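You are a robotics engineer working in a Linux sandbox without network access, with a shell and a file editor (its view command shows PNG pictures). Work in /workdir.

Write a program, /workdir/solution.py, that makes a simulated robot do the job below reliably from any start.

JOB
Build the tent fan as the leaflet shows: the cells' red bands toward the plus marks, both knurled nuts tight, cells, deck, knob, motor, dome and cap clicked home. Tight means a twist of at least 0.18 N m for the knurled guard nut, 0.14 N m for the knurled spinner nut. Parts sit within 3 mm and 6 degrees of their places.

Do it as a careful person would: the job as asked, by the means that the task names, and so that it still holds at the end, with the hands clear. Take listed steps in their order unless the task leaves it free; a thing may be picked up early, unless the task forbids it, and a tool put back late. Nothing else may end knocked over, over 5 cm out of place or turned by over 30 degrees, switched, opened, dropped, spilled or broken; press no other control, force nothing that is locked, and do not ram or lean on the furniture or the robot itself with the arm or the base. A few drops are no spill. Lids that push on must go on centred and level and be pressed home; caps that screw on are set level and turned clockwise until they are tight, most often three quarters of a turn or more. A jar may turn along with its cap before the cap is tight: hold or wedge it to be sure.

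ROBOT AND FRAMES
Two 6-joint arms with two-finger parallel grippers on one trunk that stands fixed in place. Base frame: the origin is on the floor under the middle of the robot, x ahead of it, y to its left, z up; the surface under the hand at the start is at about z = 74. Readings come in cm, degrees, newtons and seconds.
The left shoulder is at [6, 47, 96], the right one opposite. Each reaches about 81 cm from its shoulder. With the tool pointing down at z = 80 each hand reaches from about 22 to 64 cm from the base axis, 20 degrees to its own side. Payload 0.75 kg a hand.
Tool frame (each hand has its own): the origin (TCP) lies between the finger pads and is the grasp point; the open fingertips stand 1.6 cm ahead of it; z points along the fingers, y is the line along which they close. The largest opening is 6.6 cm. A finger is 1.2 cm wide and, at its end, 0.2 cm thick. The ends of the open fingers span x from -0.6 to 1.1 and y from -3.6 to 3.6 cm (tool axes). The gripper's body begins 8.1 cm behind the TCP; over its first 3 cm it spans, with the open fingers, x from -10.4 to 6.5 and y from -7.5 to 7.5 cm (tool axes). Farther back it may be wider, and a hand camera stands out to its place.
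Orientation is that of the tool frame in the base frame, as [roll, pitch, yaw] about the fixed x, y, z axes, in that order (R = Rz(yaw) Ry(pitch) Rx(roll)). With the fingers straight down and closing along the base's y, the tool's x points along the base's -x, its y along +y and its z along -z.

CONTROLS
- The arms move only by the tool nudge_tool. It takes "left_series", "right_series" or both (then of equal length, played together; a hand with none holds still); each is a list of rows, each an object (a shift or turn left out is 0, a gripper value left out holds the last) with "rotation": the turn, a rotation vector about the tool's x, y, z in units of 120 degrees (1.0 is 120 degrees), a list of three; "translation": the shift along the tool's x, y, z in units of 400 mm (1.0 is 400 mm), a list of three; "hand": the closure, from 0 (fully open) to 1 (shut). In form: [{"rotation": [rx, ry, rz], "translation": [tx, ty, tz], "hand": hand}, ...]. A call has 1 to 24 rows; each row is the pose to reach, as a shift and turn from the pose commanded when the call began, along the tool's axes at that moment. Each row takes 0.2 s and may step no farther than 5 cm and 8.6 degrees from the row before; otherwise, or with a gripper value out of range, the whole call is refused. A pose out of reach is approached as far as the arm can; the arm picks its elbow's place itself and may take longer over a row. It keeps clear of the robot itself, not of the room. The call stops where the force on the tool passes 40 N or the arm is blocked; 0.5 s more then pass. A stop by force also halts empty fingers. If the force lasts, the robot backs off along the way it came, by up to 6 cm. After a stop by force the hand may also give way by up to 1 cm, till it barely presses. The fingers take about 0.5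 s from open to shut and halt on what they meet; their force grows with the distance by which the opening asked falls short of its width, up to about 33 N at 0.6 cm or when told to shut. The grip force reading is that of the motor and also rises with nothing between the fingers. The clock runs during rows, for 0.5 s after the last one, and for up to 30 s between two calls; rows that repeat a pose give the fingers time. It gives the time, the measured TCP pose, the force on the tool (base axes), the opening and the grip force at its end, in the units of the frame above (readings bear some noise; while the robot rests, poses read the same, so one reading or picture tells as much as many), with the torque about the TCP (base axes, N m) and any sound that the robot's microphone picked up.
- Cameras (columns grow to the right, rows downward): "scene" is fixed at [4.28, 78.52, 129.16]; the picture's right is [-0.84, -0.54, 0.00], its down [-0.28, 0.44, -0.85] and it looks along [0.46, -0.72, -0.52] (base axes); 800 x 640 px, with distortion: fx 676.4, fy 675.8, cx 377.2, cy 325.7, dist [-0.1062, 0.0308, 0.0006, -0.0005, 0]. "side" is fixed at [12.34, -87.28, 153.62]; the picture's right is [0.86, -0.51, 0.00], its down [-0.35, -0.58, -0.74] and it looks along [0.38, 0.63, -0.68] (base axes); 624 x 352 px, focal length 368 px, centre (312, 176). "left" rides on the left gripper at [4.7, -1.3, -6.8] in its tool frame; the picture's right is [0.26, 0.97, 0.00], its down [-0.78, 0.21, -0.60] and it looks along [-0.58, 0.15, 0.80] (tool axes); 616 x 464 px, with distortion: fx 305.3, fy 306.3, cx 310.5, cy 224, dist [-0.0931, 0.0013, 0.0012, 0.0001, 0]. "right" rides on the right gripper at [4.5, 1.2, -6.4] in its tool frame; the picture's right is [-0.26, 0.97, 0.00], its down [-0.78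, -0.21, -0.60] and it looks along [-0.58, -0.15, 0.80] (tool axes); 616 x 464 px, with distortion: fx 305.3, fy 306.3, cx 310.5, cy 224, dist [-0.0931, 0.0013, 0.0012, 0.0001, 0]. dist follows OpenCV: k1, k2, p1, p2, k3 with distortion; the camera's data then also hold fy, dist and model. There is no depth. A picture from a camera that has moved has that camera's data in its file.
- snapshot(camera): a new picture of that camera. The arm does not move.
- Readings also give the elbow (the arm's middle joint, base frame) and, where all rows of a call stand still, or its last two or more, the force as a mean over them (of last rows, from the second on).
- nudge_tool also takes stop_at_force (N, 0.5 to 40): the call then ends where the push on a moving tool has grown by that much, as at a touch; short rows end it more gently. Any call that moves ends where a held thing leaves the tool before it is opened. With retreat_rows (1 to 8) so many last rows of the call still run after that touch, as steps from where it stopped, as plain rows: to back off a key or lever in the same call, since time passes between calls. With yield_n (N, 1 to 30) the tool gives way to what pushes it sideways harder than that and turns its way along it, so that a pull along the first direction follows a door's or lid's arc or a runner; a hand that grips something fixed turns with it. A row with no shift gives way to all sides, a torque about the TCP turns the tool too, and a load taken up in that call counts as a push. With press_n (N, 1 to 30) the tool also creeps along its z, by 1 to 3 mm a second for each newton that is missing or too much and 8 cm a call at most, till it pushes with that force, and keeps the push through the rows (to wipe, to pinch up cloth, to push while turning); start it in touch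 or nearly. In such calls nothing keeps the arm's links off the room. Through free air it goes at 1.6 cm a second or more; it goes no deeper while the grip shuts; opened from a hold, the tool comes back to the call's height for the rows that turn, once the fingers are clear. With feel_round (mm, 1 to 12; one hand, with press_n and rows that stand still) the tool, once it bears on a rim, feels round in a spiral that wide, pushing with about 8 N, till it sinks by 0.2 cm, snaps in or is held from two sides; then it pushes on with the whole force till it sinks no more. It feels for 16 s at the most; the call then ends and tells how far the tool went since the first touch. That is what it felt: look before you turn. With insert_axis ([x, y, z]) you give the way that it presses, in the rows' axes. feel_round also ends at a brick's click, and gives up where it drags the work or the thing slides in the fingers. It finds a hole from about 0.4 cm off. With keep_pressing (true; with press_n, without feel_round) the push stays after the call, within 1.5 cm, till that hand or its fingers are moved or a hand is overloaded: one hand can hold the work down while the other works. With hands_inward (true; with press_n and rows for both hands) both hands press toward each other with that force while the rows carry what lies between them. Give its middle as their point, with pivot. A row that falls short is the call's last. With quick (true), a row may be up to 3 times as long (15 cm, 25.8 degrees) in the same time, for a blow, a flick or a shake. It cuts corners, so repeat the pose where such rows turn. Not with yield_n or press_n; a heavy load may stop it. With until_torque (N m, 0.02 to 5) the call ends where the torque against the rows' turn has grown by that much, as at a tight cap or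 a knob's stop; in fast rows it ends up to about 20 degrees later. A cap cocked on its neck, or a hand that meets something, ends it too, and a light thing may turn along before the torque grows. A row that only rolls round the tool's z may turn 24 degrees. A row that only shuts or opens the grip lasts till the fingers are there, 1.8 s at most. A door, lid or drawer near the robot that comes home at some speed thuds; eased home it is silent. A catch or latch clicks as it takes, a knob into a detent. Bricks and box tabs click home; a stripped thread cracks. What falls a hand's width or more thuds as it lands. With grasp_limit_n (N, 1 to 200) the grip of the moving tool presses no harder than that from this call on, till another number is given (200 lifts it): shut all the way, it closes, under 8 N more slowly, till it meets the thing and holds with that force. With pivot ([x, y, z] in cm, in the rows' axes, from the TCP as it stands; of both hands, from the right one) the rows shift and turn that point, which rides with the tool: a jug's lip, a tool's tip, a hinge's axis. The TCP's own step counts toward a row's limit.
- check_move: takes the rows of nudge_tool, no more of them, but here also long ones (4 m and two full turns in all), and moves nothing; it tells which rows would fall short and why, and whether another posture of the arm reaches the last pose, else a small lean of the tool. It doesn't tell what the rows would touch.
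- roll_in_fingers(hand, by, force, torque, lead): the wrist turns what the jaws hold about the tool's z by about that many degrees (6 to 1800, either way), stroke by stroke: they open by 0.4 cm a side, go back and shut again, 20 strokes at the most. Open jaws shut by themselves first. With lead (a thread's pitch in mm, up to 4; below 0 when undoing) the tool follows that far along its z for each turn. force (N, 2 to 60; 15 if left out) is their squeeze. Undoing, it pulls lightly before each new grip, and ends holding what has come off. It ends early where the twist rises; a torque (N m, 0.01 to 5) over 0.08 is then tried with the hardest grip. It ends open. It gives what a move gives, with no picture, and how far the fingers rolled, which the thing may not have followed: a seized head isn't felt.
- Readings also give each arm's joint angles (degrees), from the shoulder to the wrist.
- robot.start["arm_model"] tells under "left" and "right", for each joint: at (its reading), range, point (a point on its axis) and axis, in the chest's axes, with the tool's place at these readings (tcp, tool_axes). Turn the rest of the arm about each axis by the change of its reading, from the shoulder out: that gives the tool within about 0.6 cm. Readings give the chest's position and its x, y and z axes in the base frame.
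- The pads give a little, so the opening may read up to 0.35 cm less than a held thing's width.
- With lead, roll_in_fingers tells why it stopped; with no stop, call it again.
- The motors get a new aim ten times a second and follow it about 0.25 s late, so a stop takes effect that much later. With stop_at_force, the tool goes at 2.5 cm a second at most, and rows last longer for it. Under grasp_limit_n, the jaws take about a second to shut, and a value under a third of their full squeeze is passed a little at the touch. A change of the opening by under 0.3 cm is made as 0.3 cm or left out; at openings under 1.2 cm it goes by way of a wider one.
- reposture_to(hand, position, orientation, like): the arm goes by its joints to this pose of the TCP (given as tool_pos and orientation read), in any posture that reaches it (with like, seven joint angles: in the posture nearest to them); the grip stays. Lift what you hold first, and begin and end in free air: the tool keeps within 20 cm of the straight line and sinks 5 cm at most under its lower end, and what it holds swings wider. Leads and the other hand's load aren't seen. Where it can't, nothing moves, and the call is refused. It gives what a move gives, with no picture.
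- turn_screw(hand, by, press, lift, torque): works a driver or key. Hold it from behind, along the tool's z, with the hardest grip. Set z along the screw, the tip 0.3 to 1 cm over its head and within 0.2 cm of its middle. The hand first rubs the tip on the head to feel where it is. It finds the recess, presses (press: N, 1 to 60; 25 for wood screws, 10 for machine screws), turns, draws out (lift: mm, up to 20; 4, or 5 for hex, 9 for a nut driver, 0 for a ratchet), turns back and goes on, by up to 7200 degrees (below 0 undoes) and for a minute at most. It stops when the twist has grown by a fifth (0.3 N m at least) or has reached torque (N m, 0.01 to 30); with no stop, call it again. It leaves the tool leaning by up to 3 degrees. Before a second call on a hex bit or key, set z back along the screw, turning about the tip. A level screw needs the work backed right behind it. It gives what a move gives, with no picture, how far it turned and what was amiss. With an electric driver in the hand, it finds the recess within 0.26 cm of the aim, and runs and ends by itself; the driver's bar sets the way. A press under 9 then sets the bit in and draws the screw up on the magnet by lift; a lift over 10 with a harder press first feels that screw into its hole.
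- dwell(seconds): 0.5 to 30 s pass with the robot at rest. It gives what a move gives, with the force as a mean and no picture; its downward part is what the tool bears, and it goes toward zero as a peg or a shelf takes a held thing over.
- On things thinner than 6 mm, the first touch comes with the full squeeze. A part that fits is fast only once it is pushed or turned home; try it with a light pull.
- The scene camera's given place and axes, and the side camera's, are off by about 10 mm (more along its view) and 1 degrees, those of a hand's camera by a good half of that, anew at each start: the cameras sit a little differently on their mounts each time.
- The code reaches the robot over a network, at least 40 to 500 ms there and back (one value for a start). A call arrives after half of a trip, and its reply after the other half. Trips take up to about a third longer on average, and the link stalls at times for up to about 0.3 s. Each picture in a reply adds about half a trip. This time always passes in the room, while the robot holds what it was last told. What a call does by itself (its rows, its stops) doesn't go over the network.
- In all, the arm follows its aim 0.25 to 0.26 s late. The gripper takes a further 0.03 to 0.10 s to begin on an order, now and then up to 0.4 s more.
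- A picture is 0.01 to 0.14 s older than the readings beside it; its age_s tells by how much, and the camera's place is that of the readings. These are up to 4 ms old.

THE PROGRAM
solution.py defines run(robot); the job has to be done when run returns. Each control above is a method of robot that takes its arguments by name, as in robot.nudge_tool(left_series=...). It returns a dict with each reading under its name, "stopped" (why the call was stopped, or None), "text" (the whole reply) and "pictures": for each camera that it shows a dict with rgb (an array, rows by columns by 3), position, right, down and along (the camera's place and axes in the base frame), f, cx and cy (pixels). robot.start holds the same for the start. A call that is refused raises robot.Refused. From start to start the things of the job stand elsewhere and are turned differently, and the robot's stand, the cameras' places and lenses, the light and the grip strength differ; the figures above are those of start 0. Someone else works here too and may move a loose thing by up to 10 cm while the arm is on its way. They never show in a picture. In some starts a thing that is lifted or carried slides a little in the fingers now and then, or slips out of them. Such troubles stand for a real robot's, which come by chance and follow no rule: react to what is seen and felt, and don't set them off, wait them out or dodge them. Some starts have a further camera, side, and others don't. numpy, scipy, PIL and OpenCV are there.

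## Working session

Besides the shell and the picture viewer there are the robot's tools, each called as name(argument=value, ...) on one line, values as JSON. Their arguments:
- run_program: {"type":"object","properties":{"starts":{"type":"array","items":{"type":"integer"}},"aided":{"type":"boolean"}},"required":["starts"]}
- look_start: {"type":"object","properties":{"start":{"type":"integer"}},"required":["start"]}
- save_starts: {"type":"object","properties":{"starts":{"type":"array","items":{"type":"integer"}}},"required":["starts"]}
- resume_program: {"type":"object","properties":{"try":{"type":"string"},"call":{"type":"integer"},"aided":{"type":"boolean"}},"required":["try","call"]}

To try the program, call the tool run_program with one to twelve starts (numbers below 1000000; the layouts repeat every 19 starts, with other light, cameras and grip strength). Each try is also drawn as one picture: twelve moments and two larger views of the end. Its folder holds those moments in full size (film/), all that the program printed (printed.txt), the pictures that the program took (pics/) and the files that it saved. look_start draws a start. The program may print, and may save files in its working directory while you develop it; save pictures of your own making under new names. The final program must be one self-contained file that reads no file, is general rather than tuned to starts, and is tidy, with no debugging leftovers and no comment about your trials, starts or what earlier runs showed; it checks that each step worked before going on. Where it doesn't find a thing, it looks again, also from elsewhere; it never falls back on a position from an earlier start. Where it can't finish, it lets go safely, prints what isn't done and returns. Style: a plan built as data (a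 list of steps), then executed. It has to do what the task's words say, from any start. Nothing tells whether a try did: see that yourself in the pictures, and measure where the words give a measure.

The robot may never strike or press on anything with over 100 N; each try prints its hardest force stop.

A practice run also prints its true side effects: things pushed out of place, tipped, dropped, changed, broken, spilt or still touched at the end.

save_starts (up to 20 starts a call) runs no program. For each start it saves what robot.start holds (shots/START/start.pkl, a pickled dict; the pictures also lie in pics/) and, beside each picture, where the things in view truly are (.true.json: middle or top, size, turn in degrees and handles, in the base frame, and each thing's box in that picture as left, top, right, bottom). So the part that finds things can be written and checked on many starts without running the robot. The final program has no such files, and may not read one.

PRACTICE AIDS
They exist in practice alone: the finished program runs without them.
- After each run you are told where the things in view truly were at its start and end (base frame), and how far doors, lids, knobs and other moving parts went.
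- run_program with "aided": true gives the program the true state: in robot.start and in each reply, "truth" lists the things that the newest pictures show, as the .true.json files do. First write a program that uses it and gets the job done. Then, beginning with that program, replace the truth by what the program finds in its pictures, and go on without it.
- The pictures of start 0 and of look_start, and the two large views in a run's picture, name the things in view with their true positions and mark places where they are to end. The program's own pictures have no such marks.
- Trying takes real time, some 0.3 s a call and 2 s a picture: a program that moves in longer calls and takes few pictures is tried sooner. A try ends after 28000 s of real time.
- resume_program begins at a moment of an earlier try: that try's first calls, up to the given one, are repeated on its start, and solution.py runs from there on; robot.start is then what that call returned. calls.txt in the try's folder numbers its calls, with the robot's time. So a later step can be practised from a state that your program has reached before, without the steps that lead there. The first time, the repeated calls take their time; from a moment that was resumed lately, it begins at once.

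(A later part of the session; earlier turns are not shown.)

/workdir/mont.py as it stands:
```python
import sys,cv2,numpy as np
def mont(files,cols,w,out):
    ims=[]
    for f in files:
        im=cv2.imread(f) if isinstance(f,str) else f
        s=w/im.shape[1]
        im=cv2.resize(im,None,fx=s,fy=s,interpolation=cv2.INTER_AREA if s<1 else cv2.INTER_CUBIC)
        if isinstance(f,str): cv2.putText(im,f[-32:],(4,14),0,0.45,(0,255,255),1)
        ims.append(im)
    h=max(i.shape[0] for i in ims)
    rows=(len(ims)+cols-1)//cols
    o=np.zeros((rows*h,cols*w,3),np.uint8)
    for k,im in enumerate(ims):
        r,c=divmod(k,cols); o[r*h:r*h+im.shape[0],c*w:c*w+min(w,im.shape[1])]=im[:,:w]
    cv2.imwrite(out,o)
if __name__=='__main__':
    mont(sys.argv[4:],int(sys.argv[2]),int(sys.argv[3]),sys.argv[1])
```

```bash
cd /workdir && cat src/d_vision.py src/e_arm.py src/ex_lib.py dev.py
```

```text
# ---------------------------------------------------------------- pictures and edge fitting

OPPONENT = np.array([[1 / 3, 1 / 3, 1 / 3], [0.5, 0, -0.5], [-0.25, 0.5, -0.25]], np.float32)
TONES = np.array([tone for tone, _ in COLOURS.values()]) @ OPPONENT.T
LEEWAY = np.array([leeway for _, leeway in COLOURS.values()])
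DARK_LIFT = 12.0


class Picture:
    """A picture with its lens, its colours taken relative to the table's."""

    def __init__(self, data, table_tone=None):
        self.rgb = data["rgb"].astype(np.float32)
        self.size = np.array(self.rgb.shape[1::-1])
        self.focal = np.array([data["f"], data.get("fy", data["f"])], float)
        self.centre = np.array([data["cx"], data["cy"]], float)
        self.dist = np.array(data.get("dist", np.zeros(5)), float)
        u, _, vt = np.linalg.svd(np.array([data["right"], data["down"], data["along"]], float).T)
        self.told = pose(data["position"], u @ vt)
        tones = self.tones(self.rgb[::4, ::4].reshape(-1, 3), 0.0)
        bluish = tones[(tones[:, 1] < -0.1) & (tones[:, 1] > -0.45) & (tones[:, 2] > 0) & (tones[:, 0] > 4.2)]
        enough = len(bluish) > len(tones) / 12 or table_tone is None
        self.table_tone = np.median(bluish if len(bluish) else tones, axis=0) if enough else table_tone

    def tones(self, rgb, reference=None):
        return np.log(np.maximum(rgb, 0) + DARK_LIFT) @ OPPONENT.T - (self.table_tone if reference is None else reference)

    def project(self, points):
        x, y = (points[..., :2] / np.maximum(points[..., 2:], 0.1)).T
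        k1, k2, p1, p2, _ = self.dist
        r2 = np.minimum(x * x + y * y, 3.0)
        gain = 1 + r2 * (k1 + k2 * r2)
        bent = np.stack([x * gain + 2 * p1 * x * y + p2 * (r2 + 2 * x * x),
                         y * gain + 2 * p2 * x * y + p1 * (r2 + 2 * y * y)]).T
        return bent * self.focal + self.centre

    def rays(self, pixels):
        pixels = np.asarray(pixels, float).reshape(-1, 2)
        rays = np.column_stack([(pixels - self.centre) / self.focal, np.ones(len(pixels))])
        for _ in range(8):
            rays[:, :2] += (pixels - self.project(rays)) / self.focal * 1.1
        return rays

    def inside(self, pixels, margin=0):
        return ((pixels > margin) & (pixels < self.size - 1 - margin)).all(-1)

    def sample(self, pixels):
        return cv2.remap(self.rgb, pixels.astype(np.float32), None, cv2.INTER_CUBIC, borderMode=cv2.BORDER_REPLICATE)


def tone_misfit(tones, paint, shade=0.0):
    """Squared distance of colours from those of a paint."""
    off = tones - TONES[paint]
    hue_leeway = 0.075 + 0.2 * norm(TONES[paint][..., 1:] - TONES[PAINT["white"]][1:], axis=-1)
    return ((off[..., 0] - shade) / LEEWAY[paint]) ** 2 + (off[..., 1] ** 2 + off[..., 2] ** 2) / hue_leeway ** 2


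class Outline:
    """Points on the edges of one body that show in a picture, each with the edges found near it."""

    def __init__(self, picture, bodies, index, up, reach, spacing=3.0):
        self.picture, (shape, frame) = picture, bodies[index]
        shown, (a, b, one, other) = shape.facing(frame), shape.edges.T
        edges = np.flatnonzero((shown[one] != shown[other]) | (shown[one] & shape.sharp))
        ends = carry(frame, shape.points)
        edges = edges[np.minimum(ends[a[edges], 2], ends[b[edges], 2]) > 1.0]
        flat = picture.project(ends)
        lengths = np.minimum(norm(flat[a[edges]] - flat[b[edges]], axis=1), 600) + 1e-9
        marks = np.arange(spacing / 2, lengths.sum(), max(spacing, lengths.sum() / 900))
        which = np.searchsorted(np.cumsum(lengths), marks)
        share = ((np.cumsum(lengths)[which] - marks) / lengths[which])[:, None]
        start, end = shape.points[a[edges[which]]], shape.points[b[edges[which]]]
        points = start + share * (end - start)
        seen = carry(frame, points)
        pixels = picture.project(seen)
        along = picture.project(carry(frame, points + 0.01 * (end - start))) - pixels
        across = along[:, ::-1] * (1, -1) / np.maximum(norm(along, axis=1, keepdims=True), 1e-9)
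        beside = pixels[:, None] + np.array([-2.4, -0.5, 0.5, 2.4])[:, None] * across[:, None]
        depth, paint, normal, owner = (v.reshape(len(pixels), 4, *v.shape[1:])
                                       for v in cast(picture.rays(beside), bodies))
        shade = np.where(owner < 0, 0.0, 0.3 * (normal @ up - 1))
        tone = TONES[paint] + shade[..., None] * X
        own = (owner[:, 1:3] == index) & (np.abs(depth[:, 1:3] - seen[:, 2:]) < 0.35)
        change = norm(np.diff(tone, axis=1), axis=2)
        foot = (shown[one] != shown[other])[edges[which]] & (np.abs(depth[:, 1] - depth[:, 2]) < 0.3)
        clean = np.where(paint[:, 1] != paint[:, 2], (paint[:, 0] == paint[:, 1]) & (paint[:, 2] == paint[:, 3]),
                         (change[:, 0] < 0.08) & (change[:, 1] > 0.17) & (change[:, 2] < 0.08) & ~foot)
        keep = (picture.inside(pixels, 5) & own.any(1) & clean & (depth.min(1) > seen[:, 2] - 0.8)
                & (depth[:, 1:3].min(1) > seen[:, 2] - 0.35))
        self.points, self.pixels, self.across = points[keep], pixels[keep], across[keep]
        self.edge, self.share = edges[which][keep], share[keep]
        self.paint, self.shade = paint[keep, 1:3], shade[keep, 1:3]
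        self.count = len(self.points)
        self.offsets, self.worth, self.brighter = np.zeros((3, self.count, 5))
        if self.count:
            self.search(reach)

    def search(self, reach):
        picture, rows = self.picture, np.arange(self.count)[:, None]
        steps = np.arange(-2 * int(reach + 4), 2 * int(reach + 4) + 1) / 2
        lines = self.pixels[:, None] + steps[:, None] * self.across[:, None]
        along = (self.across[:, ::-1] * (1, -1))[:, None]
        profile = sum(picture.sample(lines + k * along) for k in (-1.1, 0, 1.1)) / 3
        slope = np.gradient(cv2.GaussianBlur(profile, (7, 1), 1.1), 0.5, axis=1)
        strength = norm(slope, axis=2)
        mid, before, after = strength[:, 5:-5], strength[:, 4:-6], strength[:, 6:-4]
        left = picture.tones((profile[:, :-10] + profile[:, 1:-9]) / 2)
        right = picture.tones((profile[:, 10:] + profile[:, 9:-1]) / 2)
        misfit = sum(np.minimum(tone_misfit(tones, self.paint[:, k:k + 1], self.shade[:, k:k + 1]), 9.0)
                     for k, tones in enumerate((left, right)))
        expected = TONES[self.paint[:, 1]] - TONES[self.paint[:, 0]] + np.diff(self.shade) * X
        weights = np.where((self.paint[:, :1] == self.paint[:, 1:]), 1.0, (0.4, 1.6, 1.6))
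        expected, found = (expected * weights)[:, None], (right - left) * weights[:, None]
        agreement = (expected * found).sum(2) / (norm(expected, axis=2) * norm(found, axis=2) + 1e-6)
        contrast = mid / (profile[:, 5:-5].mean(2) + 40.0)
        worth = (np.exp(-misfit / 5) * np.clip(agreement + 0.1, 0, 1) * contrast ** 2 / (contrast ** 2 + 0.06 ** 2)
                 * ((mid >= before) & (mid > after)))
        best = np.argsort(-worth, axis=1)[:, :5]
        # Each edge is placed along the colour direction that shading and shadows disturb least.
        sides = [profile[rows, best + k] for k in (0, 10)]
        spread = 36.0 * np.eye(3) + sum(0.03 * side[..., None] * side[..., None, :] for side in sides)
        direction = np.linalg.solve(spread, (sides[1] - sides[0])[..., None])
        near = (slope[rows[..., None], best[..., None] + np.arange(1, 10)] @ direction)[..., 0]
        peak = np.argmax(near[..., 1:-1], axis=2)[..., None]
        before, mid, after = (np.take_along_axis(near, peak + k, 2)[..., 0] for k in range(3))
        finer = np.clip(0.25 * (before - after) / np.minimum(before - 2 * mid + after, -1e-9), -0.25, 0.25)
        self.offsets = steps[best + 2 + peak[..., 0]] + finer
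        self.worth, self.brighter = worth[rows, best], np.tanh(3 * (right - left)[rows, best, 0])

    def moved(self, frame):
        """How far each point lies across its edge from where it was sampled."""
        return ((self.picture.project(carry(frame, self.points)) - self.pixels) * self.across).sum(1)

    def pull(self, frame, blur, bloom=0.0):
        """Misfit, weight and brighter side of each point, the edges weighted by their nearness."""
        off = self.offsets + bloom * self.brighter - self.moved(frame)[:, None]
        weight = self.worth * np.exp(-0.5 * (off / blur) ** 2)
        total = weight.sum(1) + 1e-12
        return (weight * off).sum(1) / total, total / (total + 0.06), (weight * self.brighter).sum(1) / total

    def slopes(self, frame):
        """Derivatives of moved() by a step of the body in its own axes."""
        seen = carry(frame, self.points)
        flat = self.picture.project(seen)
        by_shift = np.stack([((self.picture.project(seen + 1e-3 * axis) - flat) * self.across).sum(1) / 1e-3
                             for axis in frame[:3, :3].T], 1)
        return np.hstack([by_shift, np.cross(self.points, by_shift)])


# ---------------------------------------------------------------- arm kinematics

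SIDE = {"left": -1, "right": 1}
UPPER_ARM, FOREARM, HAND, ELBOW_BEND = 30.59, 30.0, 19.97, 11.25
JOINT_RANGE = np.array([[-175, 175], [-104, 70], [17, 178], [-175, 175], [-105, 126], [-175, 175]], float)
DOWN = np.diag([-1.0, 1.0, -1.0])


def shoulder(side):
    return np.array([6.0, -47.0 * SIDE[side], 96.0])


def about_z(degrees):
    c, s = math.cos(math.radians(degrees)), math.sin(math.radians(degrees))
    return np.array([[c, -s, 0], [s, c, 0], [0, 0, 1]])


def about_y(degrees):
    c, s = math.cos(math.radians(degrees)), math.sin(math.radians(degrees))
    return np.array([[c, 0, s], [0, 1, 0], [-s, 0, c]])


def chain(side, q):
    """The tool's pose, and a point on each joint's axis with that axis."""
    sign, top = SIDE[side], shoulder(side)
    waist = about_z(sign * q[0])
    elbow = top + waist @ about_y(q[1] + ELBOW_BEND)[:, 2] * UPPER_ARM
    forearm = waist @ about_y(q[1] + q[2]) @ about_z(sign * q[3])
    wrist = elbow + forearm[:, 2] * FOREARM
    tool = np.eye(4)
    tool[:3, :3] = forearm @ about_y(q[4]) @ about_z(sign * q[5])
    tool[:3, 3] = wrist + tool[:3, 2] * HAND
    axes = [sign * Z, waist[:, 1], waist[:, 1], sign * forearm[:, 2], forearm[:, 1], sign * tool[:3, 2]]
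    return tool, np.array([top, top, elbow, wrist, wrist, wrist]), np.array(axes)


def forward(side, q):
    return chain(side, q)[0]


def inverse(side, tool):
    """Joint angles for a tool pose, elbow up and wrist bent down; out of reach, the arm is stretched."""
    sign, wrist = SIDE[side], tool[:3, 3] - tool[:3, 2] * HAND - shoulder(side)
    bend = math.acos(np.clip((wrist @ wrist - UPPER_ARM ** 2 - FOREARM ** 2) / (2 * UPPER_ARM * FOREARM), -1, 1))
    lean = angle(wrist, Z) - yaw_of((UPPER_ARM + FOREARM * math.cos(bend), FOREARM * math.sin(bend)))
    q2, q3 = lean - ELBOW_BEND, math.degrees(bend) + ELBOW_BEND
    rest = (about_z(yaw_of(wrist)) @ about_y(q2 + q3)).T @ tool[:3, :3]
    return np.array([sign * yaw_of(wrist), q2, q3, sign * yaw_of(rest[:, 2]), angle(rest[:, 2], Z),
                     sign * yaw_of((-rest[2, 0], rest[2, 1]))])


def jacobian(side, q):
    """Step of the tool, in its own axes, for a degree of each joint."""
    tool, points, axes = chain(side, q)
    return math.radians(1) * np.hstack([np.cross(axes, tool[:3, 3] - points) @ tool[:3, :3], axes @ tool[:3, :3]]).T

import math, time, pickle
import numpy as np, cv2
from scipy.spatial.transform import Rotation as Rot
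np.set_printoptions(precision=2, suppress=True, linewidth=160)
def unit(v):
    v=np.asarray(v,float); return v/np.linalg.norm(v)
def rv(v): return Rot.from_rotvec(v).as_matrix()
def lg(R): return Rot.from_matrix(R).as_rotvec()
def Rz(d): return rv([0,0,math.radians(d)])
DOWN=np.diag([-1.,1,-1])
def pose_of(r,h): return np.array(r[h+'_tool_pos'],float), Rot.from_euler('xyz',r[h+'_orientation'],degrees=True).as_matrix()
CAM={'left':(np.array([4.7,-1.3,-6.8]),np.array([[0.26,0.97,0],[-0.78,0.21,-0.6],[-0.58,0.15,0.8]]).T),
     'right':(np.array([4.5,1.2,-6.4]),np.array([[-0.26,0.97,0],[-0.78,-0.21,-0.6],[-0.58,-0.15,0.8]]).T)}
class Bot:
    def __init__(s,robot):
        s.r=robot; s.last=robot.start; s.cmd={h:pose_of(robot.start,h) for h in('left','right')}; s.n=0; s.log=[]
    def show(s,h,tag=''):
        r=s.last; p,R=pose_of(r,h); pc,Rc=s.cmd[h]
        print(f"{tag} t={r['t']} {h} p={p} err={p-pc} rot={np.degrees(lg(R@Rc.T))} F={r[h+'_ft_force']} T={r[h+'_ft_torque']} w={r[h+'_gripper_width']} g={r[h+'_grasp_force']} q={r[h+'_joint angles']} stop={r['stopped']}")
    def move(s,h,p,R=None,hand=None,step=3.0,rstep=8,hold=0,**kw):
        p=np.asarray(p,float)
        if R is None: R=s.cmd[h][1]
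        while True:
            p0,R0=s.cmd[h]; d=R0.T@(p-p0); w=lg(R0.T@R)
            n=max(1,math.ceil(np.linalg.norm(d)/step),math.ceil(np.degrees(np.linalg.norm(w))/rstep))
            m=min(n,24-hold)
            rows=[dict(translation=list(d*(i+1)/n/40),rotation=list(np.degrees(w)*(i+1)/n/120)) for i in range(m)]
            rows+=[dict(rows[-1]) for i in range(hold)]
            if hand is not None:
                for r in rows: r['hand']=hand
            s.last=s.r.nudge_tool(**{h+'_series':rows},**kw)
            s.cmd[h]=(p0+R0@d*m/n,R0@rv(w*m/n))
            if m==n or s.last['stopped']: break
        return s.last
    def snap(s,cam,tag):
        r=s.r.snapshot(camera=cam); s.n+=1
        cv2.imwrite(f'{tag}.png',r['pictures'][cam]['rgb'][:,:,::-1])
        pickle.dump(dict(r),open(f'{tag}.pkl','wb'))
        return r
    def cam_at(s,h,eye,target,down):
        a=unit(np.asarray(target,float)-eye); r=unit(np.cross(down,a)); d=np.cross(a,r)
        t,C=CAM[h]; U,_,V=np.linalg.svd(C); C=U@V
        R=np.array([r,d,a]).T@C.T
        return np.asarray(eye,float)-R@t,R
SIDE={'left':-1,'right':1}
L1,L2,L3,BEND=30.59,30.0,19.97,math.radians(11.25)
LIM=np.array([[-175,175],[-104,70],[2,178],[-175,175],[-105,126],[-175,175]],float)
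def Ry_(a): return rv([0,a,0])
def Rz_(a): return rv([0,0,a])
def fk(h,q):
    s=SIDE[h]; q=np.radians(q); sh=np.array([6,-47*s,96.]); A=Rz_(s*q[0])
    e=sh+A@Ry_(q[1]+BEND)@[0,0,L1]; F=A@Ry_(q[1]+q[2]); w=e+F[:,2]*L2
    R=F@Rz_(s*q[3])@Ry_(q[4])@Rz_(s*q[5]); return w+R[:,2]*L3,R
def ik(h,p,R):
    s=SIDE[h]; w=np.asarray(p,float)-R[:,2]*L3-[6,-47*s,96.]
    az=math.atan2(w[1],w[0]); r=math.hypot(w[0],w[1]); d=math.hypot(r,w[2])
    c=(d*d-L1*L1-L2*L2)/(2*L1*L2)
    if abs(c)>1: return None
    k=math.acos(c); a=math.atan2(r,w[2])-math.atan2(L2*math.sin(k),L1+L2*c)
    q2=a-BEND; q3=k+BEND
    W=(Rz_(az)@Ry_(q2+q3)).T@R
    q5=math.acos(np.clip(W[2,2],-1,1)); q4=math.atan2(W[1,2],W[0,2]); q6=math.atan2(W[2,1],-W[2,0])
    q=np.degrees([s*az,q2,q3,s*q4,q5,s*q6])
    return q
def ok(h,p,R,m=3):
    q=ik(h,p,R)
    return q is not None and np.all(q>LIM[:,0]+m) and np.all(q<LIM[:,1]-m) and q[2]>11.25+8
def joints(r,h): return np.delete(np.array(r[h+'_joint angles'],float),2)
def play(s,h,poses,hand=None,**kw):
    i=0
    while i<len(poses):
        chunk=poses[i:i+20]; i+=20
        p0,R0=s.cmd[h]
        rows=[dict(translation=list(R0.T@(p-p0)/40),rotation=list(np.degrees(lg(R0.T@R))/120)) for p,R in chunk]
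        if hand is not None:
            for r in rows: r['hand']=hand
        s.last=s.r.nudge_tool(**{h+'_series':rows},**kw)
        s.cmd[h]=chunk[-1]
        if s.last['stopped']:
            print('STOPPED',s.last['stopped']); break
    return s.last
Bot.play=play
def jmove(s,h,p,R,lift=0,hand=None):
    q0=ik(h,*s.cmd[h]); q1=ik(h,p,R); n=1
    while True:
        P=[fk(h,q0+(q1-q0)*i/n) for i in range(n+1)]
        P=[(a+[0,0,lift*math.sin(math.pi*i/n)],b) for i,(a,b) in enumerate(P)]
        if all(np.linalg.norm(a[0]-b[0])<4 and np.degrees(np.linalg.norm(lg(a[1].T@b[1])))<8.2 for a,b in zip(P,P[1:])): break
        n+=1
    return s.play(h,P[1:],hand)
Bot.jmove=jmove
BODY=np.array([[x,y,z] for x in(-10.4,6.5) for y in(-7.5,7.5) for z in(-8.1,-14)]+[[0,3.6,1.6],[0,-3.6,1.6],[6,0,-5.5]])
def view(s,h,eye,target,zmin=79,extra=None,v=0.0):
    eye=np.asarray(eye,float); a=unit(target-eye); best=None; q0=ik(h,*s.cmd[h])
    e1=unit(np.cross(a,[0.01,1,0.02])); e2=np.cross(a,e1)
    for ang in range(0,360,10):
        d=e1*math.cos(math.radians(ang))+e2*math.sin(math.radians(ang))
        p,R=s.cam_at(h,eye,eye+a+d*v,d)
        if not ok(h,p,R,6): continue
        B=p+BODY@R.T
        if B[:,2].min()<zmin or (extra and not extra(B)): continue
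        q=ik(h,p,R)
        if q[4]<15 or abs(q[3])>100: continue
        c=np.abs(q-q0).sum()*0.1+(np.degrees(np.arccos(-R[2,2])) if not extra else 0)
        if best is None or c<best[0]: best=(c,p,R)
    return best and best[1:]
Bot.view=view
import sys, os, pickle, glob, json, time
import numpy as np, cv2
sys.path.insert(0,'/workdir')
from mont import mont
np.set_printoptions(precision=2, suppress=True, linewidth=170)
def source(letters='abcdefghijklmn'):
    return ''.join(open(f).read() for f in sorted(glob.glob('/workdir/src/?_*.py')) if os.path.basename(f)[0] in letters)
def use(g,letters='abcdefghijklmn'):
    for f in sorted(glob.glob('/workdir/src/?_*.py')):
        if os.path.basename(f)[0] in letters: exec(compile(open(f).read(),f,'exec'),g)
def loadpic(f):
    if f.endswith('.pkl'):
        r=pickle.load(open(f,'rb')); return list(r['pictures'].values())[0]
    d=json.load(open(f[:-4]+'.json')); d['rgb']=cv2.imread(f)[:,:,::-1].copy(); return d
def draw(pic,outs,scale=2,box=None,gamma=0.75):
    im=cv2.resize((255*(pic.rgb[:,:,::-1]/255)**gamma).astype(np.uint8),None,fx=scale,fy=scale,interpolation=cv2.INTER_CUBIC)
    allp=[]
    for o,fr in outs:
        if not o.count: continue
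        px=pic.project(o.points@fr[:3,:3].T+fr[:3,3]); r,w,_=o.pull(fr,0.8); allp.append(px)
        for p,ww in zip(px,w):
            c=(0,255,0) if ww>0.5 else (0,0,255)
            cv2.circle(im,tuple(((p+0.5)*scale*16-8).astype(int)),14,c,-1,cv2.LINE_AA,4)
    if box and allp:
        P=np.concatenate(allp); c=(P.min(0)+P.max(0))/2*scale; h=int(((P.max(0)-P.min(0)).max()/2+box)*scale)
        im=cv2.getRectSubPix(im,(2*h,2*h),tuple(np.round(c)))
    return im
```

```bash
cd /workdir && cat tmp/shapes0.py tmp/fitdims.py tmp/fitall.py solution.py | head -400
```

```text
DIMS=dict(
 base=dict(R=6.5,h=3.0,b0=0.45,rr=0.155,floor=0.5,corner=0.25,pb0=5.33,pb1=6.08,pbz=1.8,mb0=-2.07,mb1=-1.58,mbz=1.8,bx=5.55,x1=1.4,x2=4.2,mw=0.645,pm0=5.325,pm1=6.07,ribx=4.6,rib0=-5.4,rib1=-3.2,ribz=1.15,ribw=0.15,ribx0=0.0,p1=-2.0,p2=2.4,py=-4.3,pr=0.33),
 cell=dict(r=0.91,e0=-3.25,e1=3.25,b0=1.85,b1=2.75),
 board=dict(x0=-4.0,x1=4.0,w=1.3,t=0.16,h1=-3.2,h2=1.2,hr=0.25,k0=-1.8,k1=-0.2,kw=0.75,kz=1.1,px=3.1,pw=0.6,pz=0.8,sr=0.3),
 deck=dict(r=6.5,z0=0.5,z1=0.8,br=2.2,sq=1.45,hx=4.2,hy=-4.0,hr=0.55,sk=6.2,top=1.8),
 motor=dict(fr=1.4,f1=1.0,cr=1.65,c1=3.0,nr=1.03,n1=4.5,kr=0.45,k1=4.8,sr=0.25),
 sleeve=dict(r=2.87,ri=2.3,h=2.9),
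 bowl=dict(r=7.55,ri=7.2,z0=1.2,h=3.8,hr=2.9,hi=1.1,hz=0.25),
 nut=dict(r=2.08,ri=1.12,h=1.2),
 spinner=dict(r=1.27,z1=1.2,r2=0.8,h=1.6),
 knob=dict(r=1.1,z1=1.25,r2=0.95,h=1.4),
 cap=dict(r=2.1,z0=0.6,z1=1.2,rs=1.5,h=1.4),
 dome=dict(r=7.9,ri=7.2,h0=0.8,hr=2.3,hi=1.6,hz0=3.0,h=4.2,fl=3.4),
 propeller=dict(r=1.35,ri=0.3,h=2.4),
)
def build(n,d):
    d=namedtuple('D',d)(**d); s=Shape()
    if n=='base':
        s.square([(d.R,d.b0)]+[(d.R-d.rr+d.rr*math.cos(a),d.h-d.rr+d.rr*math.sin(a)) for a in np.radians([0,45,90,135,180])]+[(d.R-2*d.rr,d.floor)],'green',corner=d.corner)
        s.box((-d.bx,d.bx),(d.pb0,d.pb1),(d.floor,d.pbz),'green'); s.box((-d.bx,d.bx),(d.mb0,d.mb1),(d.floor,d.mbz),'green')
        for x in (-d.x2,-d.x1,d.x1,d.x2):
            s.box((x-d.mw,x+d.mw),(d.pm0,d.pm1),(d.pbz,d.pbz+0.01),'red'); s.box((x-d.mw,x+d.mw),(d.mb0,d.mb1),(d.mbz,d.mbz+0.01),'black')
        for x in (d.ribx0,d.ribx): s.box((x-d.ribw,x+d.ribw),(d.rib0,d.rib1),(d.floor,d.ribz),'green')
        for x in (d.p1,d.p2): s.lathe([(d.pr,d.floor),(d.pr,d.ribz)],'green',at=(x,d.py),sides=12)
    if n=='cell': s.lathe([(d.r,d.e0),(d.r,d.b0),(d.r,d.b1),(d.r,d.e1)],['blue','red','blue'])
    if n=='board':
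        s.box((d.x0,d.x1),(-d.w,d.w),(0,d.t),'board'); s.box((d.k0,d.k1),(-d.kw,d.kw),(d.t,d.kz),'black')
        s.box((d.px-d.pw,d.px+d.pw),(-d.pw,d.pw),(d.t,d.pz),'steel'); s.lathe([(d.sr,d.pz),(d.sr,3.2)],'steel',at=(d.px,0),sides=12)
        for x in (d.h1,d.h2): s.lathe([(d.hr,d.t),(d.hr,d.t+0.01)],'table',at=(x,0),sides=12)
    if n=='deck':
        s.square([(d.sk,0),(d.sk,d.z0),(d.r,d.z0),(d.r,d.z1)],'black'); s.lathe([(d.br,d.z1),(d.br,d.top)],'black')
        s.lathe([(d.hr,d.z1),(d.hr,d.z1+0.01)],'table',at=(d.hx,d.hy),sides=16)
        s.box((-d.sq,d.sq),(-d.sq,d.sq),(d.top,d.top+0.01),'finger')
    if n=='motor':
        s.square([(d.fr,0),(d.fr,d.f1)],'black'); s.lathe([(d.cr,d.f1),(d.cr,d.c1),(d.nr,d.c1),(d.nr,d.n1),(d.kr,d.n1),(d.kr,d.k1),(d.sr,d.k1),(d.sr,8.3)],['steel','steel','black','black','steel','steel','steel'])
    if n=='sleeve': s.lathe([(d.r,0),(d.r,d.h),(d.ri,d.h),(d.ri,0)],'white',closed=True)
    if n=='bowl':
        s.lathe([(d.r,d.z0),(d.r,d.h),(d.ri,d.h),(d.ri,d.z0)],'cream',closed=True,sides=64); s.lathe([(d.hr,0),(d.hr,d.hz),(d.hi,d.hz),(d.hi,0)],'cream',closed=True)
    if n=='nut': s.lathe([(d.r,0),(d.r,d.h),(d.ri,d.h),(d.ri,0)],'black',closed=True)
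    if n=='spinner': s.lathe([(d.r,0),(d.r,d.z1),(d.r2,d.h)],'grey')
    if n=='knob': s.lathe([(d.r,0),(d.r,d.z1),(d.r2,d.h)],'orange')
    if n=='cap': s.lathe([(d.rs,0),(d.rs,d.z0),(d.r,d.z0),(d.r,d.z1),(0.8,d.h)],'cream')
    if n=='dome':
        s.lathe([(d.r,0),(d.r,d.h0),(d.ri,d.h0),(d.ri,0)],'green',closed=True,sides=64); s.lathe([(d.hr,d.hz0),(d.hr,d.h),(d.hi,d.h),(d.hi,d.fl)],'green')
    if n=='propeller': s.lathe([(d.r,0),(d.r,d.h),(d.ri,d.h),(d.ri,0)],'orange',closed=True)
    return s.done()
DIMS['finger']=dict(ax=0.872,az=1.536,bx=-0.137,bz=1.527,y0=0.0,t=0.188,fx=1.91,fy=0.62,gx=1.902,gy=2.489,hx=-2.008,hy=0.518,kx=-2.0,ky=2.39,ox=-0.03,oz=0.03)
def finger(s,d,sign,w):
    tip=[(d.ax,d.y0,d.az),(d.ax+d.ox,d.y0+d.t,d.az+d.oz),(d.bx,d.y0+d.t,d.bz),(d.bx,d.y0,d.bz)]
    knee=[(d.fx,d.fy,-3.7),(d.gx,d.gy,-3.7),(d.kx,d.ky,-3.7),(d.hx,d.hy,-3.7)]
    def loop(x1,x0,y0,y1,z): return [(x1,y0,z),(x1,y1,z),(x0,y1,z),(x0,y0-0.13,z)]
    rest=[loop(1.8,-3.2,1.0,3.2,-8),loop(1.85,-2.6,0.92,2.9,-5.95),loop(2.5,-2.5,0.9,2.8,-5.55),loop(2.8,-2.35,0.85,2.6,-5.0),loop(2.55,-2.15,0.78,2.4,-4.45),loop(2.0,-1.9,0.68,2.2,-3.7)]
    for loops,tr in (([knee,tip],True),(rest,False)):
        L=[(np.array(l)+(0,w/2,0))*(1,sign,1) for l in loops]
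        s.loft([l[::sign] for l in L],'finger',tracked=tr)
    return s
_b=build
def build(n,d):
    if n.startswith('finger'):
        w=float(n[6:]); d=namedtuple('D',d)(**d); return finger(finger(Shape(),d,1,w),d,-1,w).done()
    return _b(n,d)
def M0(h):
    s=1 if h=='right' else -1; u,_,v=np.linalg.svd(np.array([[-0.2545*s,0.967,0],[-0.7758,-0.204*s,-0.597],[-0.5775,-0.152*s,0.8023]]).T); return pose((4.74,1.27*s,-6.8),u@v)
from dev import *
use(globals(),'abd'); exec(open('/workdir/tmp/shapes0.py').read())
D='/workdir/runs/005_start12/'
NAMES=dict(base='tent fan base',cell='red-banded cell',board='speed board',deck='motor deck',motor='fan motor',sleeve='lamp sleeve',bowl='rear guard bowl',nut='knurled guard nut',spinner='knurled spinner nut',knob='speed knob',cap='hub cap',dome='domed guard',propeller='propeller')
TR={}
for t in json.load(open('/workdir/shots/12/pics/000_scene.true.json'))['things']: TR.setdefault(t['name'],t)
def truepose(n,t):
    c=t['centre']
    if n=='cell': return pose(c,yaw=t['yaw'])@turn(X,-90)
    if n=='motor': return pose(c,yaw=t['yaw'])@turn(Y,90)@pose((0,0,-4.15))
    return pose((c[0],c[1],74),yaw=t['yaw'])
def fit1(pic,shape,cam,W,sig=(0.6,0.03),stages=((24,(10,6,4)),(8,(3,2,1.2)),(4,(1.2,0.8,0.7)))):
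    F0=inv(cam)@W; F=F0.copy(); up=cam[2,:3]
    P=np.diag([1/sig[0]**2]*3+[1/sig[1]**2]*3)
    for reach,blurs in stages:
        o=Outline(pic,[(shape,F)],0,up,reach)
        for b in blurs:
            for it in range(4):
                r,w,_=o.pull(F,b); J=o.slopes(F); w=w/(b*b*4)
                F=F@step_pose(np.linalg.solve(J.T@(J*w[:,None])+P,J.T@(w*r)-P@pose_step(inv(F0)@F)))
    return F,o
def dimfit(n,pics,Fs,dims,fixed=(),rounds=5,sig=(0.6,0.03),F0s=None,sched=((6,2),(6,1.5),(4,1),(4,0.8),(4,0.7),(4,0.7)),dsig=0.15):
    keys=[k for k in dims if k not in fixed]; d0=dict(dims); nd=len(keys); F0s=F0s or [F.copy() for F in Fs]; bloom=0
    P=np.diag([1/sig[0]**2]*3+[1/sig[1]**2]*3)
    for reach,b in sched:
      for rep in range(2):
        sh=build(n,dims); dv=[(build(n,{**dims,k:dims[k]+1e-4}).points-sh.points)/1e-4 for k in keys]
        N=nd+1+6*len(pics); H=np.zeros((N,N)); g=np.zeros(N); outs=[]
        for i,k in enumerate(keys): H[i,i]=1/dsig**2; g[i]=-(dims[k]-d0[k])/dsig**2
        H[nd,nd]=1/0.1**2; g[nd]=-bloom/0.1**2
        for v,(pic,F) in enumerate(zip(pics,Fs)):
            o=Outline(pic,[(sh,F)],0,pic.told[2,:3],reach); outs.append(o)
            r,w,br=o.pull(F,b,bloom); J=o.slopes(F); w=w/(b*b*2)
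            a,bb=sh.edges[o.edge,0],sh.edges[o.edge,1]
            Jd=np.stack([((x[a]+o.share*(x[bb]-x[a]))*J[:,:3]).sum(1) for x in dv]+[-br],1)
            idx=list(range(nd+1))+list(range(nd+1+6*v,nd+7+6*v)); JJ=np.hstack([Jd,J])
            H[np.ix_(idx,idx)]+=JJ.T@(JJ*w[:,None]); g[idx]+=JJ.T@(w*r)
            s=slice(nd+1+6*v,nd+7+6*v); H[s,s]+=P; g[s]-=P@pose_step(inv(F0s[v])@F)
        x=np.linalg.solve(H,g)
        for i,k in enumerate(keys): dims[k]+=x[i]
        bloom+=x[nd]
        for v in range(len(pics)): Fs[v]=Fs[v]@step_pose(x[nd+1+6*v:nd+7+6*v])
    sd=np.sqrt(np.diag(inv(H)))
    print(n,' '.join(f'{k}={dims[k]:.3f}({sd[i]:.3f})' for i,k in enumerate(keys)),'bloom',round(bloom,2))
    R=[o.pull(F,0.7,bloom) for o,F in zip(outs,Fs)]
    print('  inl',np.array([w.mean() for r,w,_ in R]),'rms',np.array([np.sqrt((r*r*w).sum()/w.sum()) for r,w,_ in R]))
    return outs
if __name__=='__main__':
    n='base'; W=truepose(n,TR[NAMES[n]]); sh=build(n,DIMS[n])
    files=sorted(glob.glob(D+NAMES[n].replace(' ','_')+'*.pkl')); pics=[Picture(loadpic(f)) for f in files]
    t=time.time(); Fs=[fit1(p,sh,p.told,W)[0] for p in pics]; print((time.time()-t)/len(pics))
    outs=dimfit(n,pics,Fs,DIMS[n],fixed=('h',))
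    for f,p,F in zip(files,pics,Fs):
        cam=W@inv(F); print(f[-12:],cam[:3,3]-p.told[:3,3],np.degrees(spin_vector(cam@inv(p.told))),p.table_tone)
    mont([draw(p,[(o,F)],box=10) for p,o,F in list(zip(pics,outs,Fs))[::4]],3,640,'/workdir/tmp/m.png')
from fitdims import *
use(globals(),'e')
MT={'right':pose((4.6,1.27,-7.4),M0('right')[:3,:3]@spin(np.radians([-0.07,-0.41,0.42]))),'left':pose((5.75,-0.87,-6.6),M0('left')[:3,:3]@spin(np.radians([-0.8,0.14,-0.11])))}
DQ={'right':np.array([0.68,0.11,-0.14,-1.06,-0.67,0.27]),'left':np.zeros(6)}
def camof(f,p):
    h='left' if 'left' in f else 'right'; return forward(h,inverse(h,p.told@inv(M0(h)))+DQ[h])@MT[h]
FIX=dict(cell=('e0',),board=('x0','t'),deck=('r','top'),motor=(),sleeve=(),bowl=('h',),nut=(),spinner=(),knob=(),cap=('rs',),dome=('h',),propeller=('h',))
I=[]
for n in sys.argv[1:]:
    W=truepose(n,TR[NAMES[n]]); sh=build(n,DIMS[n])
    files=sorted(glob.glob(D+NAMES[n].replace(' ','_')+'*.pkl')); pics=[Picture(loadpic(f)) for f in files]; cams=[camof(f,p) for f,p in zip(files,pics)]
    big=n in('deck','bowl','dome'); sig=(0.4,0.02) if big or 'left' in files[0] else (0.15,0.005)
    Fs=[fit1(p,sh,c,W,sig=sig)[0] for p,c in zip(pics,cams)]
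    outs=dimfit(n,pics,Fs,DIMS[n],fixed=FIX[n],sig=(0.3,0.02) if big else (0.15,0.005),F0s=[inv(c)@W for c in cams])
    print('  off',np.array([(c@F)[:3,3]-W[:3,3] for c,F in zip(cams,Fs)]).mean(0))
    I+=[draw(p,[(o,F)],box=10,scale=3) for p,o,F in list(zip(pics,outs,Fs))[:4]][:4]
    I+=[I[-1]]*(-len(I)%4)
mont(I,4 if len(I)<20 else 6,480 if len(I)<20 else 330,'/workdir/tmp/m.png')
import math, time, pickle
import numpy as np, cv2
from scipy.spatial.transform import Rotation as Rot
np.set_printoptions(precision=2, suppress=True, linewidth=160)
def unit(v):
    v=np.asarray(v,float); return v/np.linalg.norm(v)
def rv(v): return Rot.from_rotvec(v).as_matrix()
def lg(R): return Rot.from_matrix(R).as_rotvec()
def Rz(d): return rv([0,0,math.radians(d)])
DOWN=np.diag([-1.,1,-1])
def pose_of(r,h): return np.array(r[h+'_tool_pos'],float), Rot.from_euler('xyz',r[h+'_orientation'],degrees=True).as_matrix()
CAM={'left':(np.array([4.7,-1.3,-6.8]),np.array([[0.26,0.97,0],[-0.78,0.21,-0.6],[-0.58,0.15,0.8]]).T),
     'right':(np.array([4.5,1.2,-6.4]),np.array([[-0.26,0.97,0],[-0.78,-0.21,-0.6],[-0.58,-0.15,0.8]]).T)}
class Bot:
    def __init__(s,robot):
        s.r=robot; s.last=robot.start; s.cmd={h:pose_of(robot.start,h) for h in('left','right')}; s.n=0; s.log=[]
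    def show(s,h,tag=''):
        r=s.last; p,R=pose_of(r,h); pc,Rc=s.cmd[h]
        print(f"{tag} t={r['t']} {h} p={p} err={p-pc} rot={np.degrees(lg(R@Rc.T))} F={r[h+'_ft_force']} T={r[h+'_ft_torque']} w={r[h+'_gripper_width']} g={r[h+'_grasp_force']} q={r[h+'_joint angles']} stop={r['stopped']}")
    def move(s,h,p,R=None,hand=None,step=3.0,rstep=8,hold=0,**kw):
        p=np.asarray(p,float)
        if R is None: R=s.cmd[h][1]
        while True:
            p0,R0=s.cmd[h]; d=R0.T@(p-p0); w=lg(R0.T@R)
            n=max(1,math.ceil(np.linalg.norm(d)/step),math.ceil(np.degrees(np.linalg.norm(w))/rstep))
            m=min(n,24-hold)
            rows=[dict(translation=list(d*(i+1)/n/40),rotation=list(np.degrees(w)*(i+1)/n/120)) for i in range(m)]
            rows+=[dict(rows[-1]) for i in range(hold)]
            if hand is not None:
                for r in rows: r['hand']=hand
            s.last=s.r.nudge_tool(**{h+'_series':rows},**kw)
            s.cmd[h]=(p0+R0@d*m/n,R0@rv(w*m/n))
            if m==n or s.last['stopped']: break
        return s.last
    def snap(s,cam,tag):
        r=s.r.snapshot(camera=cam); s.n+=1
        cv2.imwrite(f'{tag}.png',r['pictures'][cam]['rgb'][:,:,::-1])
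        pickle.dump(dict(r),open(f'{tag}.pkl','wb'))
        return r
    def cam_at(s,h,eye,target,down):
        a=unit(np.asarray(target,float)-eye); r=unit(np.cross(down,a)); d=np.cross(a,r)
        t,C=CAM[h]; U,_,V=np.linalg.svd(C); C=U@V
        R=np.array([r,d,a]).T@C.T
        return np.asarray(eye,float)-R@t,R
SIDE={'left':-1,'right':1}
L1,L2,L3,BEND=30.59,30.0,19.97,math.radians(11.25)
LIM=np.array([[-175,175],[-104,70],[2,178],[-175,175],[-105,126],[-175,175]],float)
def Ry_(a): return rv([0,a,0])
def Rz_(a): return rv([0,0,a])
def fk(h,q):
    s=SIDE[h]; q=np.radians(q); sh=np.array([6,-47*s,96.]); A=Rz_(s*q[0])
    e=sh+A@Ry_(q[1]+BEND)@[0,0,L1]; F=A@Ry_(q[1]+q[2]); w=e+F[:,2]*L2
    R=F@Rz_(s*q[3])@Ry_(q[4])@Rz_(s*q[5]); return w+R[:,2]*L3,R
def ik(h,p,R):
    s=SIDE[h]; w=np.asarray(p,float)-R[:,2]*L3-[6,-47*s,96.]
    az=math.atan2(w[1],w[0]); r=math.hypot(w[0],w[1]); d=math.hypot(r,w[2])
    c=(d*d-L1*L1-L2*L2)/(2*L1*L2)
    if abs(c)>1: return None
    k=math.acos(c); a=math.atan2(r,w[2])-math.atan2(L2*math.sin(k),L1+L2*c)
    q2=a-BEND; q3=k+BEND
    W=(Rz_(az)@Ry_(q2+q3)).T@R
    q5=math.acos(np.clip(W[2,2],-1,1)); q4=math.atan2(W[1,2],W[0,2]); q6=math.atan2(W[2,1],-W[2,0])
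    q=np.degrees([s*az,q2,q3,s*q4,q5,s*q6])
    return q
def ok(h,p,R,m=3):
    q=ik(h,p,R)
    return q is not None and np.all(q>LIM[:,0]+m) and np.all(q<LIM[:,1]-m) and q[2]>11.25+8
def joints(r,h): return np.delete(np.array(r[h+'_joint angles'],float),2)
def play(s,h,poses,hand=None,**kw):
    i=0
    while i<len(poses):
        chunk=poses[i:i+20]; i+=20
        p0,R0=s.cmd[h]
        rows=[dict(translation=list(R0.T@(p-p0)/40),rotation=list(np.degrees(lg(R0.T@R))/120)) for p,R in chunk]
        if hand is not None:
            for r in rows: r['hand']=hand
        s.last=s.r.nudge_tool(**{h+'_series':rows},**kw)
        s.cmd[h]=chunk[-1]
        if s.last['stopped']:
            print('STOPPED',s.last['stopped']); break
    return s.last
Bot.play=play
def jmove(s,h,p,R,lift=0,hand=None):
    q0=ik(h,*s.cmd[h]); q1=ik(h,p,R); n=1
    while True:
        P=[fk(h,q0+(q1-q0)*i/n) for i in range(n+1)]
        P=[(a+[0,0,lift*math.sin(math.pi*i/n)],b) for i,(a,b) in enumerate(P)]
        if all(np.linalg.norm(a[0]-b[0])<4 and np.degrees(np.linalg.norm(lg(a[1].T@b[1])))<8.2 for a,b in zip(P,P[1:])): break
        n+=1
    return s.play(h,P[1:],hand)
Bot.jmove=jmove
BODY=np.array([[x,y,z] for x in(-10.4,6.5) for y in(-7.5,7.5) for z in(-8.1,-14)]+[[0,3.6,1.6],[0,-3.6,1.6],[6,0,-5.5]])
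def view(s,h,eye,target,zmin=79,extra=None,v=0.0):
    eye=np.asarray(eye,float); a=unit(target-eye); best=None; q0=ik(h,*s.cmd[h])
    e1=unit(np.cross(a,[0.01,1,0.02])); e2=np.cross(a,e1)
    for ang in range(0,360,10):
        d=e1*math.cos(math.radians(ang))+e2*math.sin(math.radians(ang))
        p,R=s.cam_at(h,eye,eye+a+d*v,d)
        if not ok(h,p,R,6): continue
        B=p+BODY@R.T
        if B[:,2].min()<zmin or (extra and not extra(B)): continue
        q=ik(h,p,R)
        if q[4]<15 or abs(q[3])>100: continue
        c=np.abs(q-q0).sum()*0.1+(np.degrees(np.arccos(-R[2,2])) if not extra else 0)
        if best is None or c<best[0]: best=(c,p,R)
    return best and best[1:]
Bot.view=view
def run(robot):
    b=Bot(robot); L=[]
    for h,p in (('left',[30,38,95]),('right',[22,-40,90])):
        b.jmove(h,p,DOWN)
        for k,c in enumerate((0,0.2,0.4,0.6,0.8,0.9,1.0)):
            b.move(h,p,hand=c,hold=3); b.show(h,f'hand {c}'); r=b.snap(h,f'fing_{h}_{k}')
            L.append(('fing',h,k,b.last[h+'_gripper_width']))
        b.move(h,p,hand=0,hold=3)
    h='right'
    p=np.array([39,-4,84.]); R=Rz(45)@DOWN
    b.jmove(h,p,R); q0=ik(h,p,R); n=0
    for j in range(6):
        amp=0.3 if j<3 else 0.5
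        for i,s in enumerate(list(range(1,9))+list(range(7,-9,-1))+list(range(-7,1))):
            q=q0.copy(); q[j]+=s*amp
            r=b.play(h,[fk(h,q)])
            qr=ik(h,*pose_of(r,h)); name=None
            if i%4==3:
                name=f'st_{n:03d}'; n+=1; b.snap(h,name)
            L.append(('step',j,q,qr,name,r[h+'_ft_force'],r['t']))
    for k in range(6):
        r=robot.dwell(seconds=2); print(r['t'],ik(h,*pose_of(r,h))-q0,r[h+'_ft_force'])
    for a in range(-160,161,40):
        q=q0.copy(); q[5]=a; r=b.jmove(h,*fk(h,q)); name=f'st_{n:03d}'; n+=1; b.snap(h,name)
        L.append(('roll',5,q,ik(h,*pose_of(r,h)),name,r[h+'_ft_force'],r['t']))
    b.jmove(h,[25,-30,100],DOWN,lift=5)
    pickle.dump(L,open('log.pkl','wb'))
```

View /workdir/start0/pics/000_scene.png

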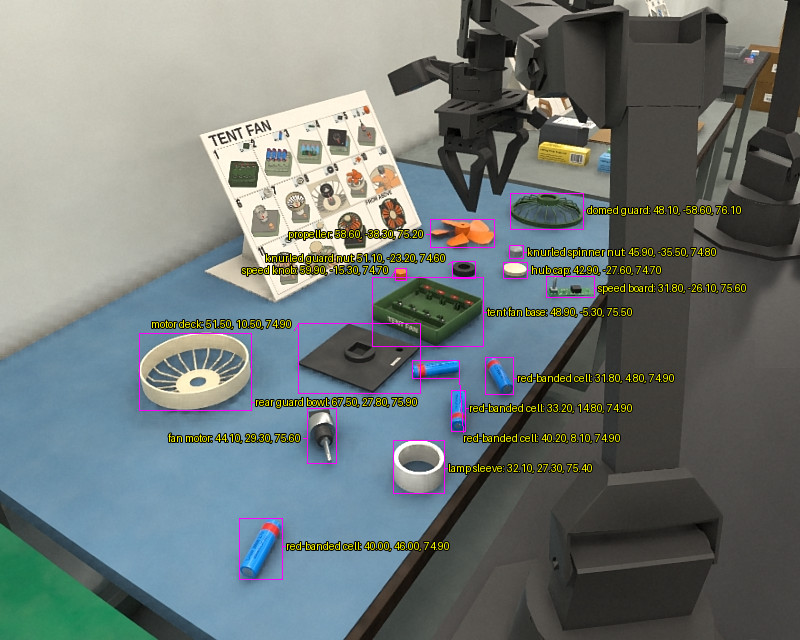

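```bash
cd /workdir && ./py tmp/fitall.py sleeve bowl nut spinner; ls runs/005_start12/*.png | wc -l; ls runs/005_start12/*.png | sed 's/.*\///' | tr '\n' ' '; cat mont.py crop.py tmp/z.py
```

```text
sleeve r=2.888(0.012) ri=2.404(0.011) h=2.724(0.013) bloom 0.77
  inl [0.91 0.86 0.84 0.85 0.85 0.84] rms [0.3  0.56 0.6  0.61 0.59 0.58]
  off [-0.04 -0.08 -0.02]
bowl r=7.728(0.026) ri=7.385(0.025) z0=1.106(0.010) hr=3.219(0.013) hi=1.171(0.006) hz=0.173(0.017) bloom -0.38
  inl [0.83 0.81 0.79 0.8  0.88] rms [0.22 0.36 0.37 0.38 0.35]
  off [ 0.22  0.05 -0.46]
nut r=2.064(0.011) ri=1.128(0.007) h=1.124(0.021) bloom 0.0
  inl [0.86 0.88 0.85 0.81] rms [0.41 0.39 0.41 0.41]
  off [0.02 0.14 0.03]
spinner r=1.291(0.010) z1=1.161(0.038) r2=0.800(0.150) h=1.600(0.150) bloom 0.01
  inl [0.93 0.9  0.91 0.87] rms [0.18 0.24 0.18 0.21]
  off [ 0.2  -0.02  0.05]
79
domed_guard_right_0.png domed_guard_right_1.png domed_guard_right_2.png domed_guard_right_3.png fan_motor_left_0.png fan_motor_left_1.png fan_motor_left_2.png fan_motor_left_3.png fan_motor_left_4.png fan_motor_left_5.png film.png hub_cap_right_0.png hub_cap_right_1.png hub_cap_right_2.png hub_cap_right_3.png knurled_guard_nut_right_0.png knurled_guard_nut_right_1.png knurled_guard_nut_right_2.png knurled_guard_nut_right_3.png knurled_spinner_nut_right_0.png knurled_spinner_nut_right_1.png knurled_spinner_nut_right_2.png knurled_spinner_nut_right_3.png lamp_sleeve_left_0.png lamp_sleeve_left_1.png lamp_sleeve_left_2.png lamp_sleeve_left_3.png lamp_sleeve_left_4.png lamp_sleeve_left_5.png motor_deck_left_0.png motor_deck_left_1.png motor_deck_left_2.png motor_deck_left_3.png motor_deck_left_4.png propeller_right_0.png propeller_right_1.png propeller_right_2.png propeller_right_3.png rear_guard_bowl_left_0.png rear_guard_bowl_left_1.png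 rear_guard_bowl_left_2.png rear_guard_bowl_left_3.png rear_guard_bowl_left_4.png red-banded_cell_left_0.png red-banded_cell_left_1.png red-banded_cell_left_2.png red-banded_cell_left_3.png red-banded_cell_left_4.png red-banded_cell_left_5.png speed_board_left_0.png speed_board_left_1.png speed_board_left_2.png speed_board_left_3.png speed_board_left_4.png speed_board_left_5.png speed_knob_right_0.png speed_knob_right_1.png speed_knob_right_2.png tent_fan_base_left_0.png tent_fan_base_left_1.png tent_fan_base_left_2.png tent_fan_base_left_3.png tent_fan_base_left_4.png tent_fan_base_left_5.png tent_fan_base_right_0.png tent_fan_base_right_1.png tent_fan_base_right_10.png tent_fan_base_right_11.png tent_fan_base_right_12.png tent_fan_base_right_13.png tent_fan_base_right_14.png tent_fan_base_right_2.png tent_fan_base_right_3.png tent_fan_base_right_4.png tent_fan_base_right_5.png tent_fan_base_right_6.png tent_fan_base_right_7.png tent_fan_base_right_8.png tent_fan_base_right_9.png import sys,cv2,numpy as np
def mont(files,cols,w,out):
    ims=[]
    for f in files:
        im=cv2.imread(f) if isinstance(f,str) else f
        s=w/im.shape[1]
        im=cv2.resize(im,None,fx=s,fy=s,interpolation=cv2.INTER_AREA if s<1 else cv2.INTER_CUBIC)
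        if isinstance(f,str): cv2.putText(im,f[-32:],(4,14),0,0.45,(0,255,255),1)
        ims.append(im)
    h=max(i.shape[0] for i in ims)
    rows=(len(ims)+cols-1)//cols
    o=np.zeros((rows*h,cols*w,3),np.uint8)
    for k,im in enumerate(ims):
        r,c=divmod(k,cols); o[r*h:r*h+im.shape[0],c*w:c*w+min(w,im.shape[1])]=im[:,:w]
    cv2.imwrite(out,o)
if __name__=='__main__':
    mont(sys.argv[4:],int(sys.argv[2]),int(sys.argv[3]),sys.argv[1])
import cv2
def crop(f,x,y,w,h=None):
    im=cv2.imread(f); h=h or w
    im=cv2.copyMakeBorder(im,300,300,300,300,cv2.BORDER_CONSTANT)
    return im[300+y-h//2:300+y+h//2,300+x-w//2:300+x+w//2].copy()
from dev import *
def zoom(f,x0,y0,x1,y1,s,g=0.5,step=20):
    im=(255*(cv2.imread(f)[y0:y1,x0:x1]/255)**g).astype(np.uint8); im=cv2.resize(im,None,fx=s,fy=s,interpolation=cv2.INTER_CUBIC)
    for x in range(-(-x0//step)*step,x1,step):
        X=int((x-x0+0.5)*s); cv2.line(im,(X,0),(X,8),(0,0,255)); cv2.putText(im,str(x),(X-12,20),0,0.4,(0,0,255))
    for y in range(-(-y0//step)*step,y1,step):
        Y=int((y-y0+0.5)*s); cv2.line(im,(0,Y),(8,Y),(0,0,255)); cv2.putText(im,str(y),(10,Y+4),0,0.4,(0,0,255))
    return im
if __name__=='__main__':
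    cv2.imwrite('tmp/m.png',np.vstack([zoom(f'runs/006_start12/fing_right_{k}.png',0,100,616,464,2.5) for k in (0,2)]))
```

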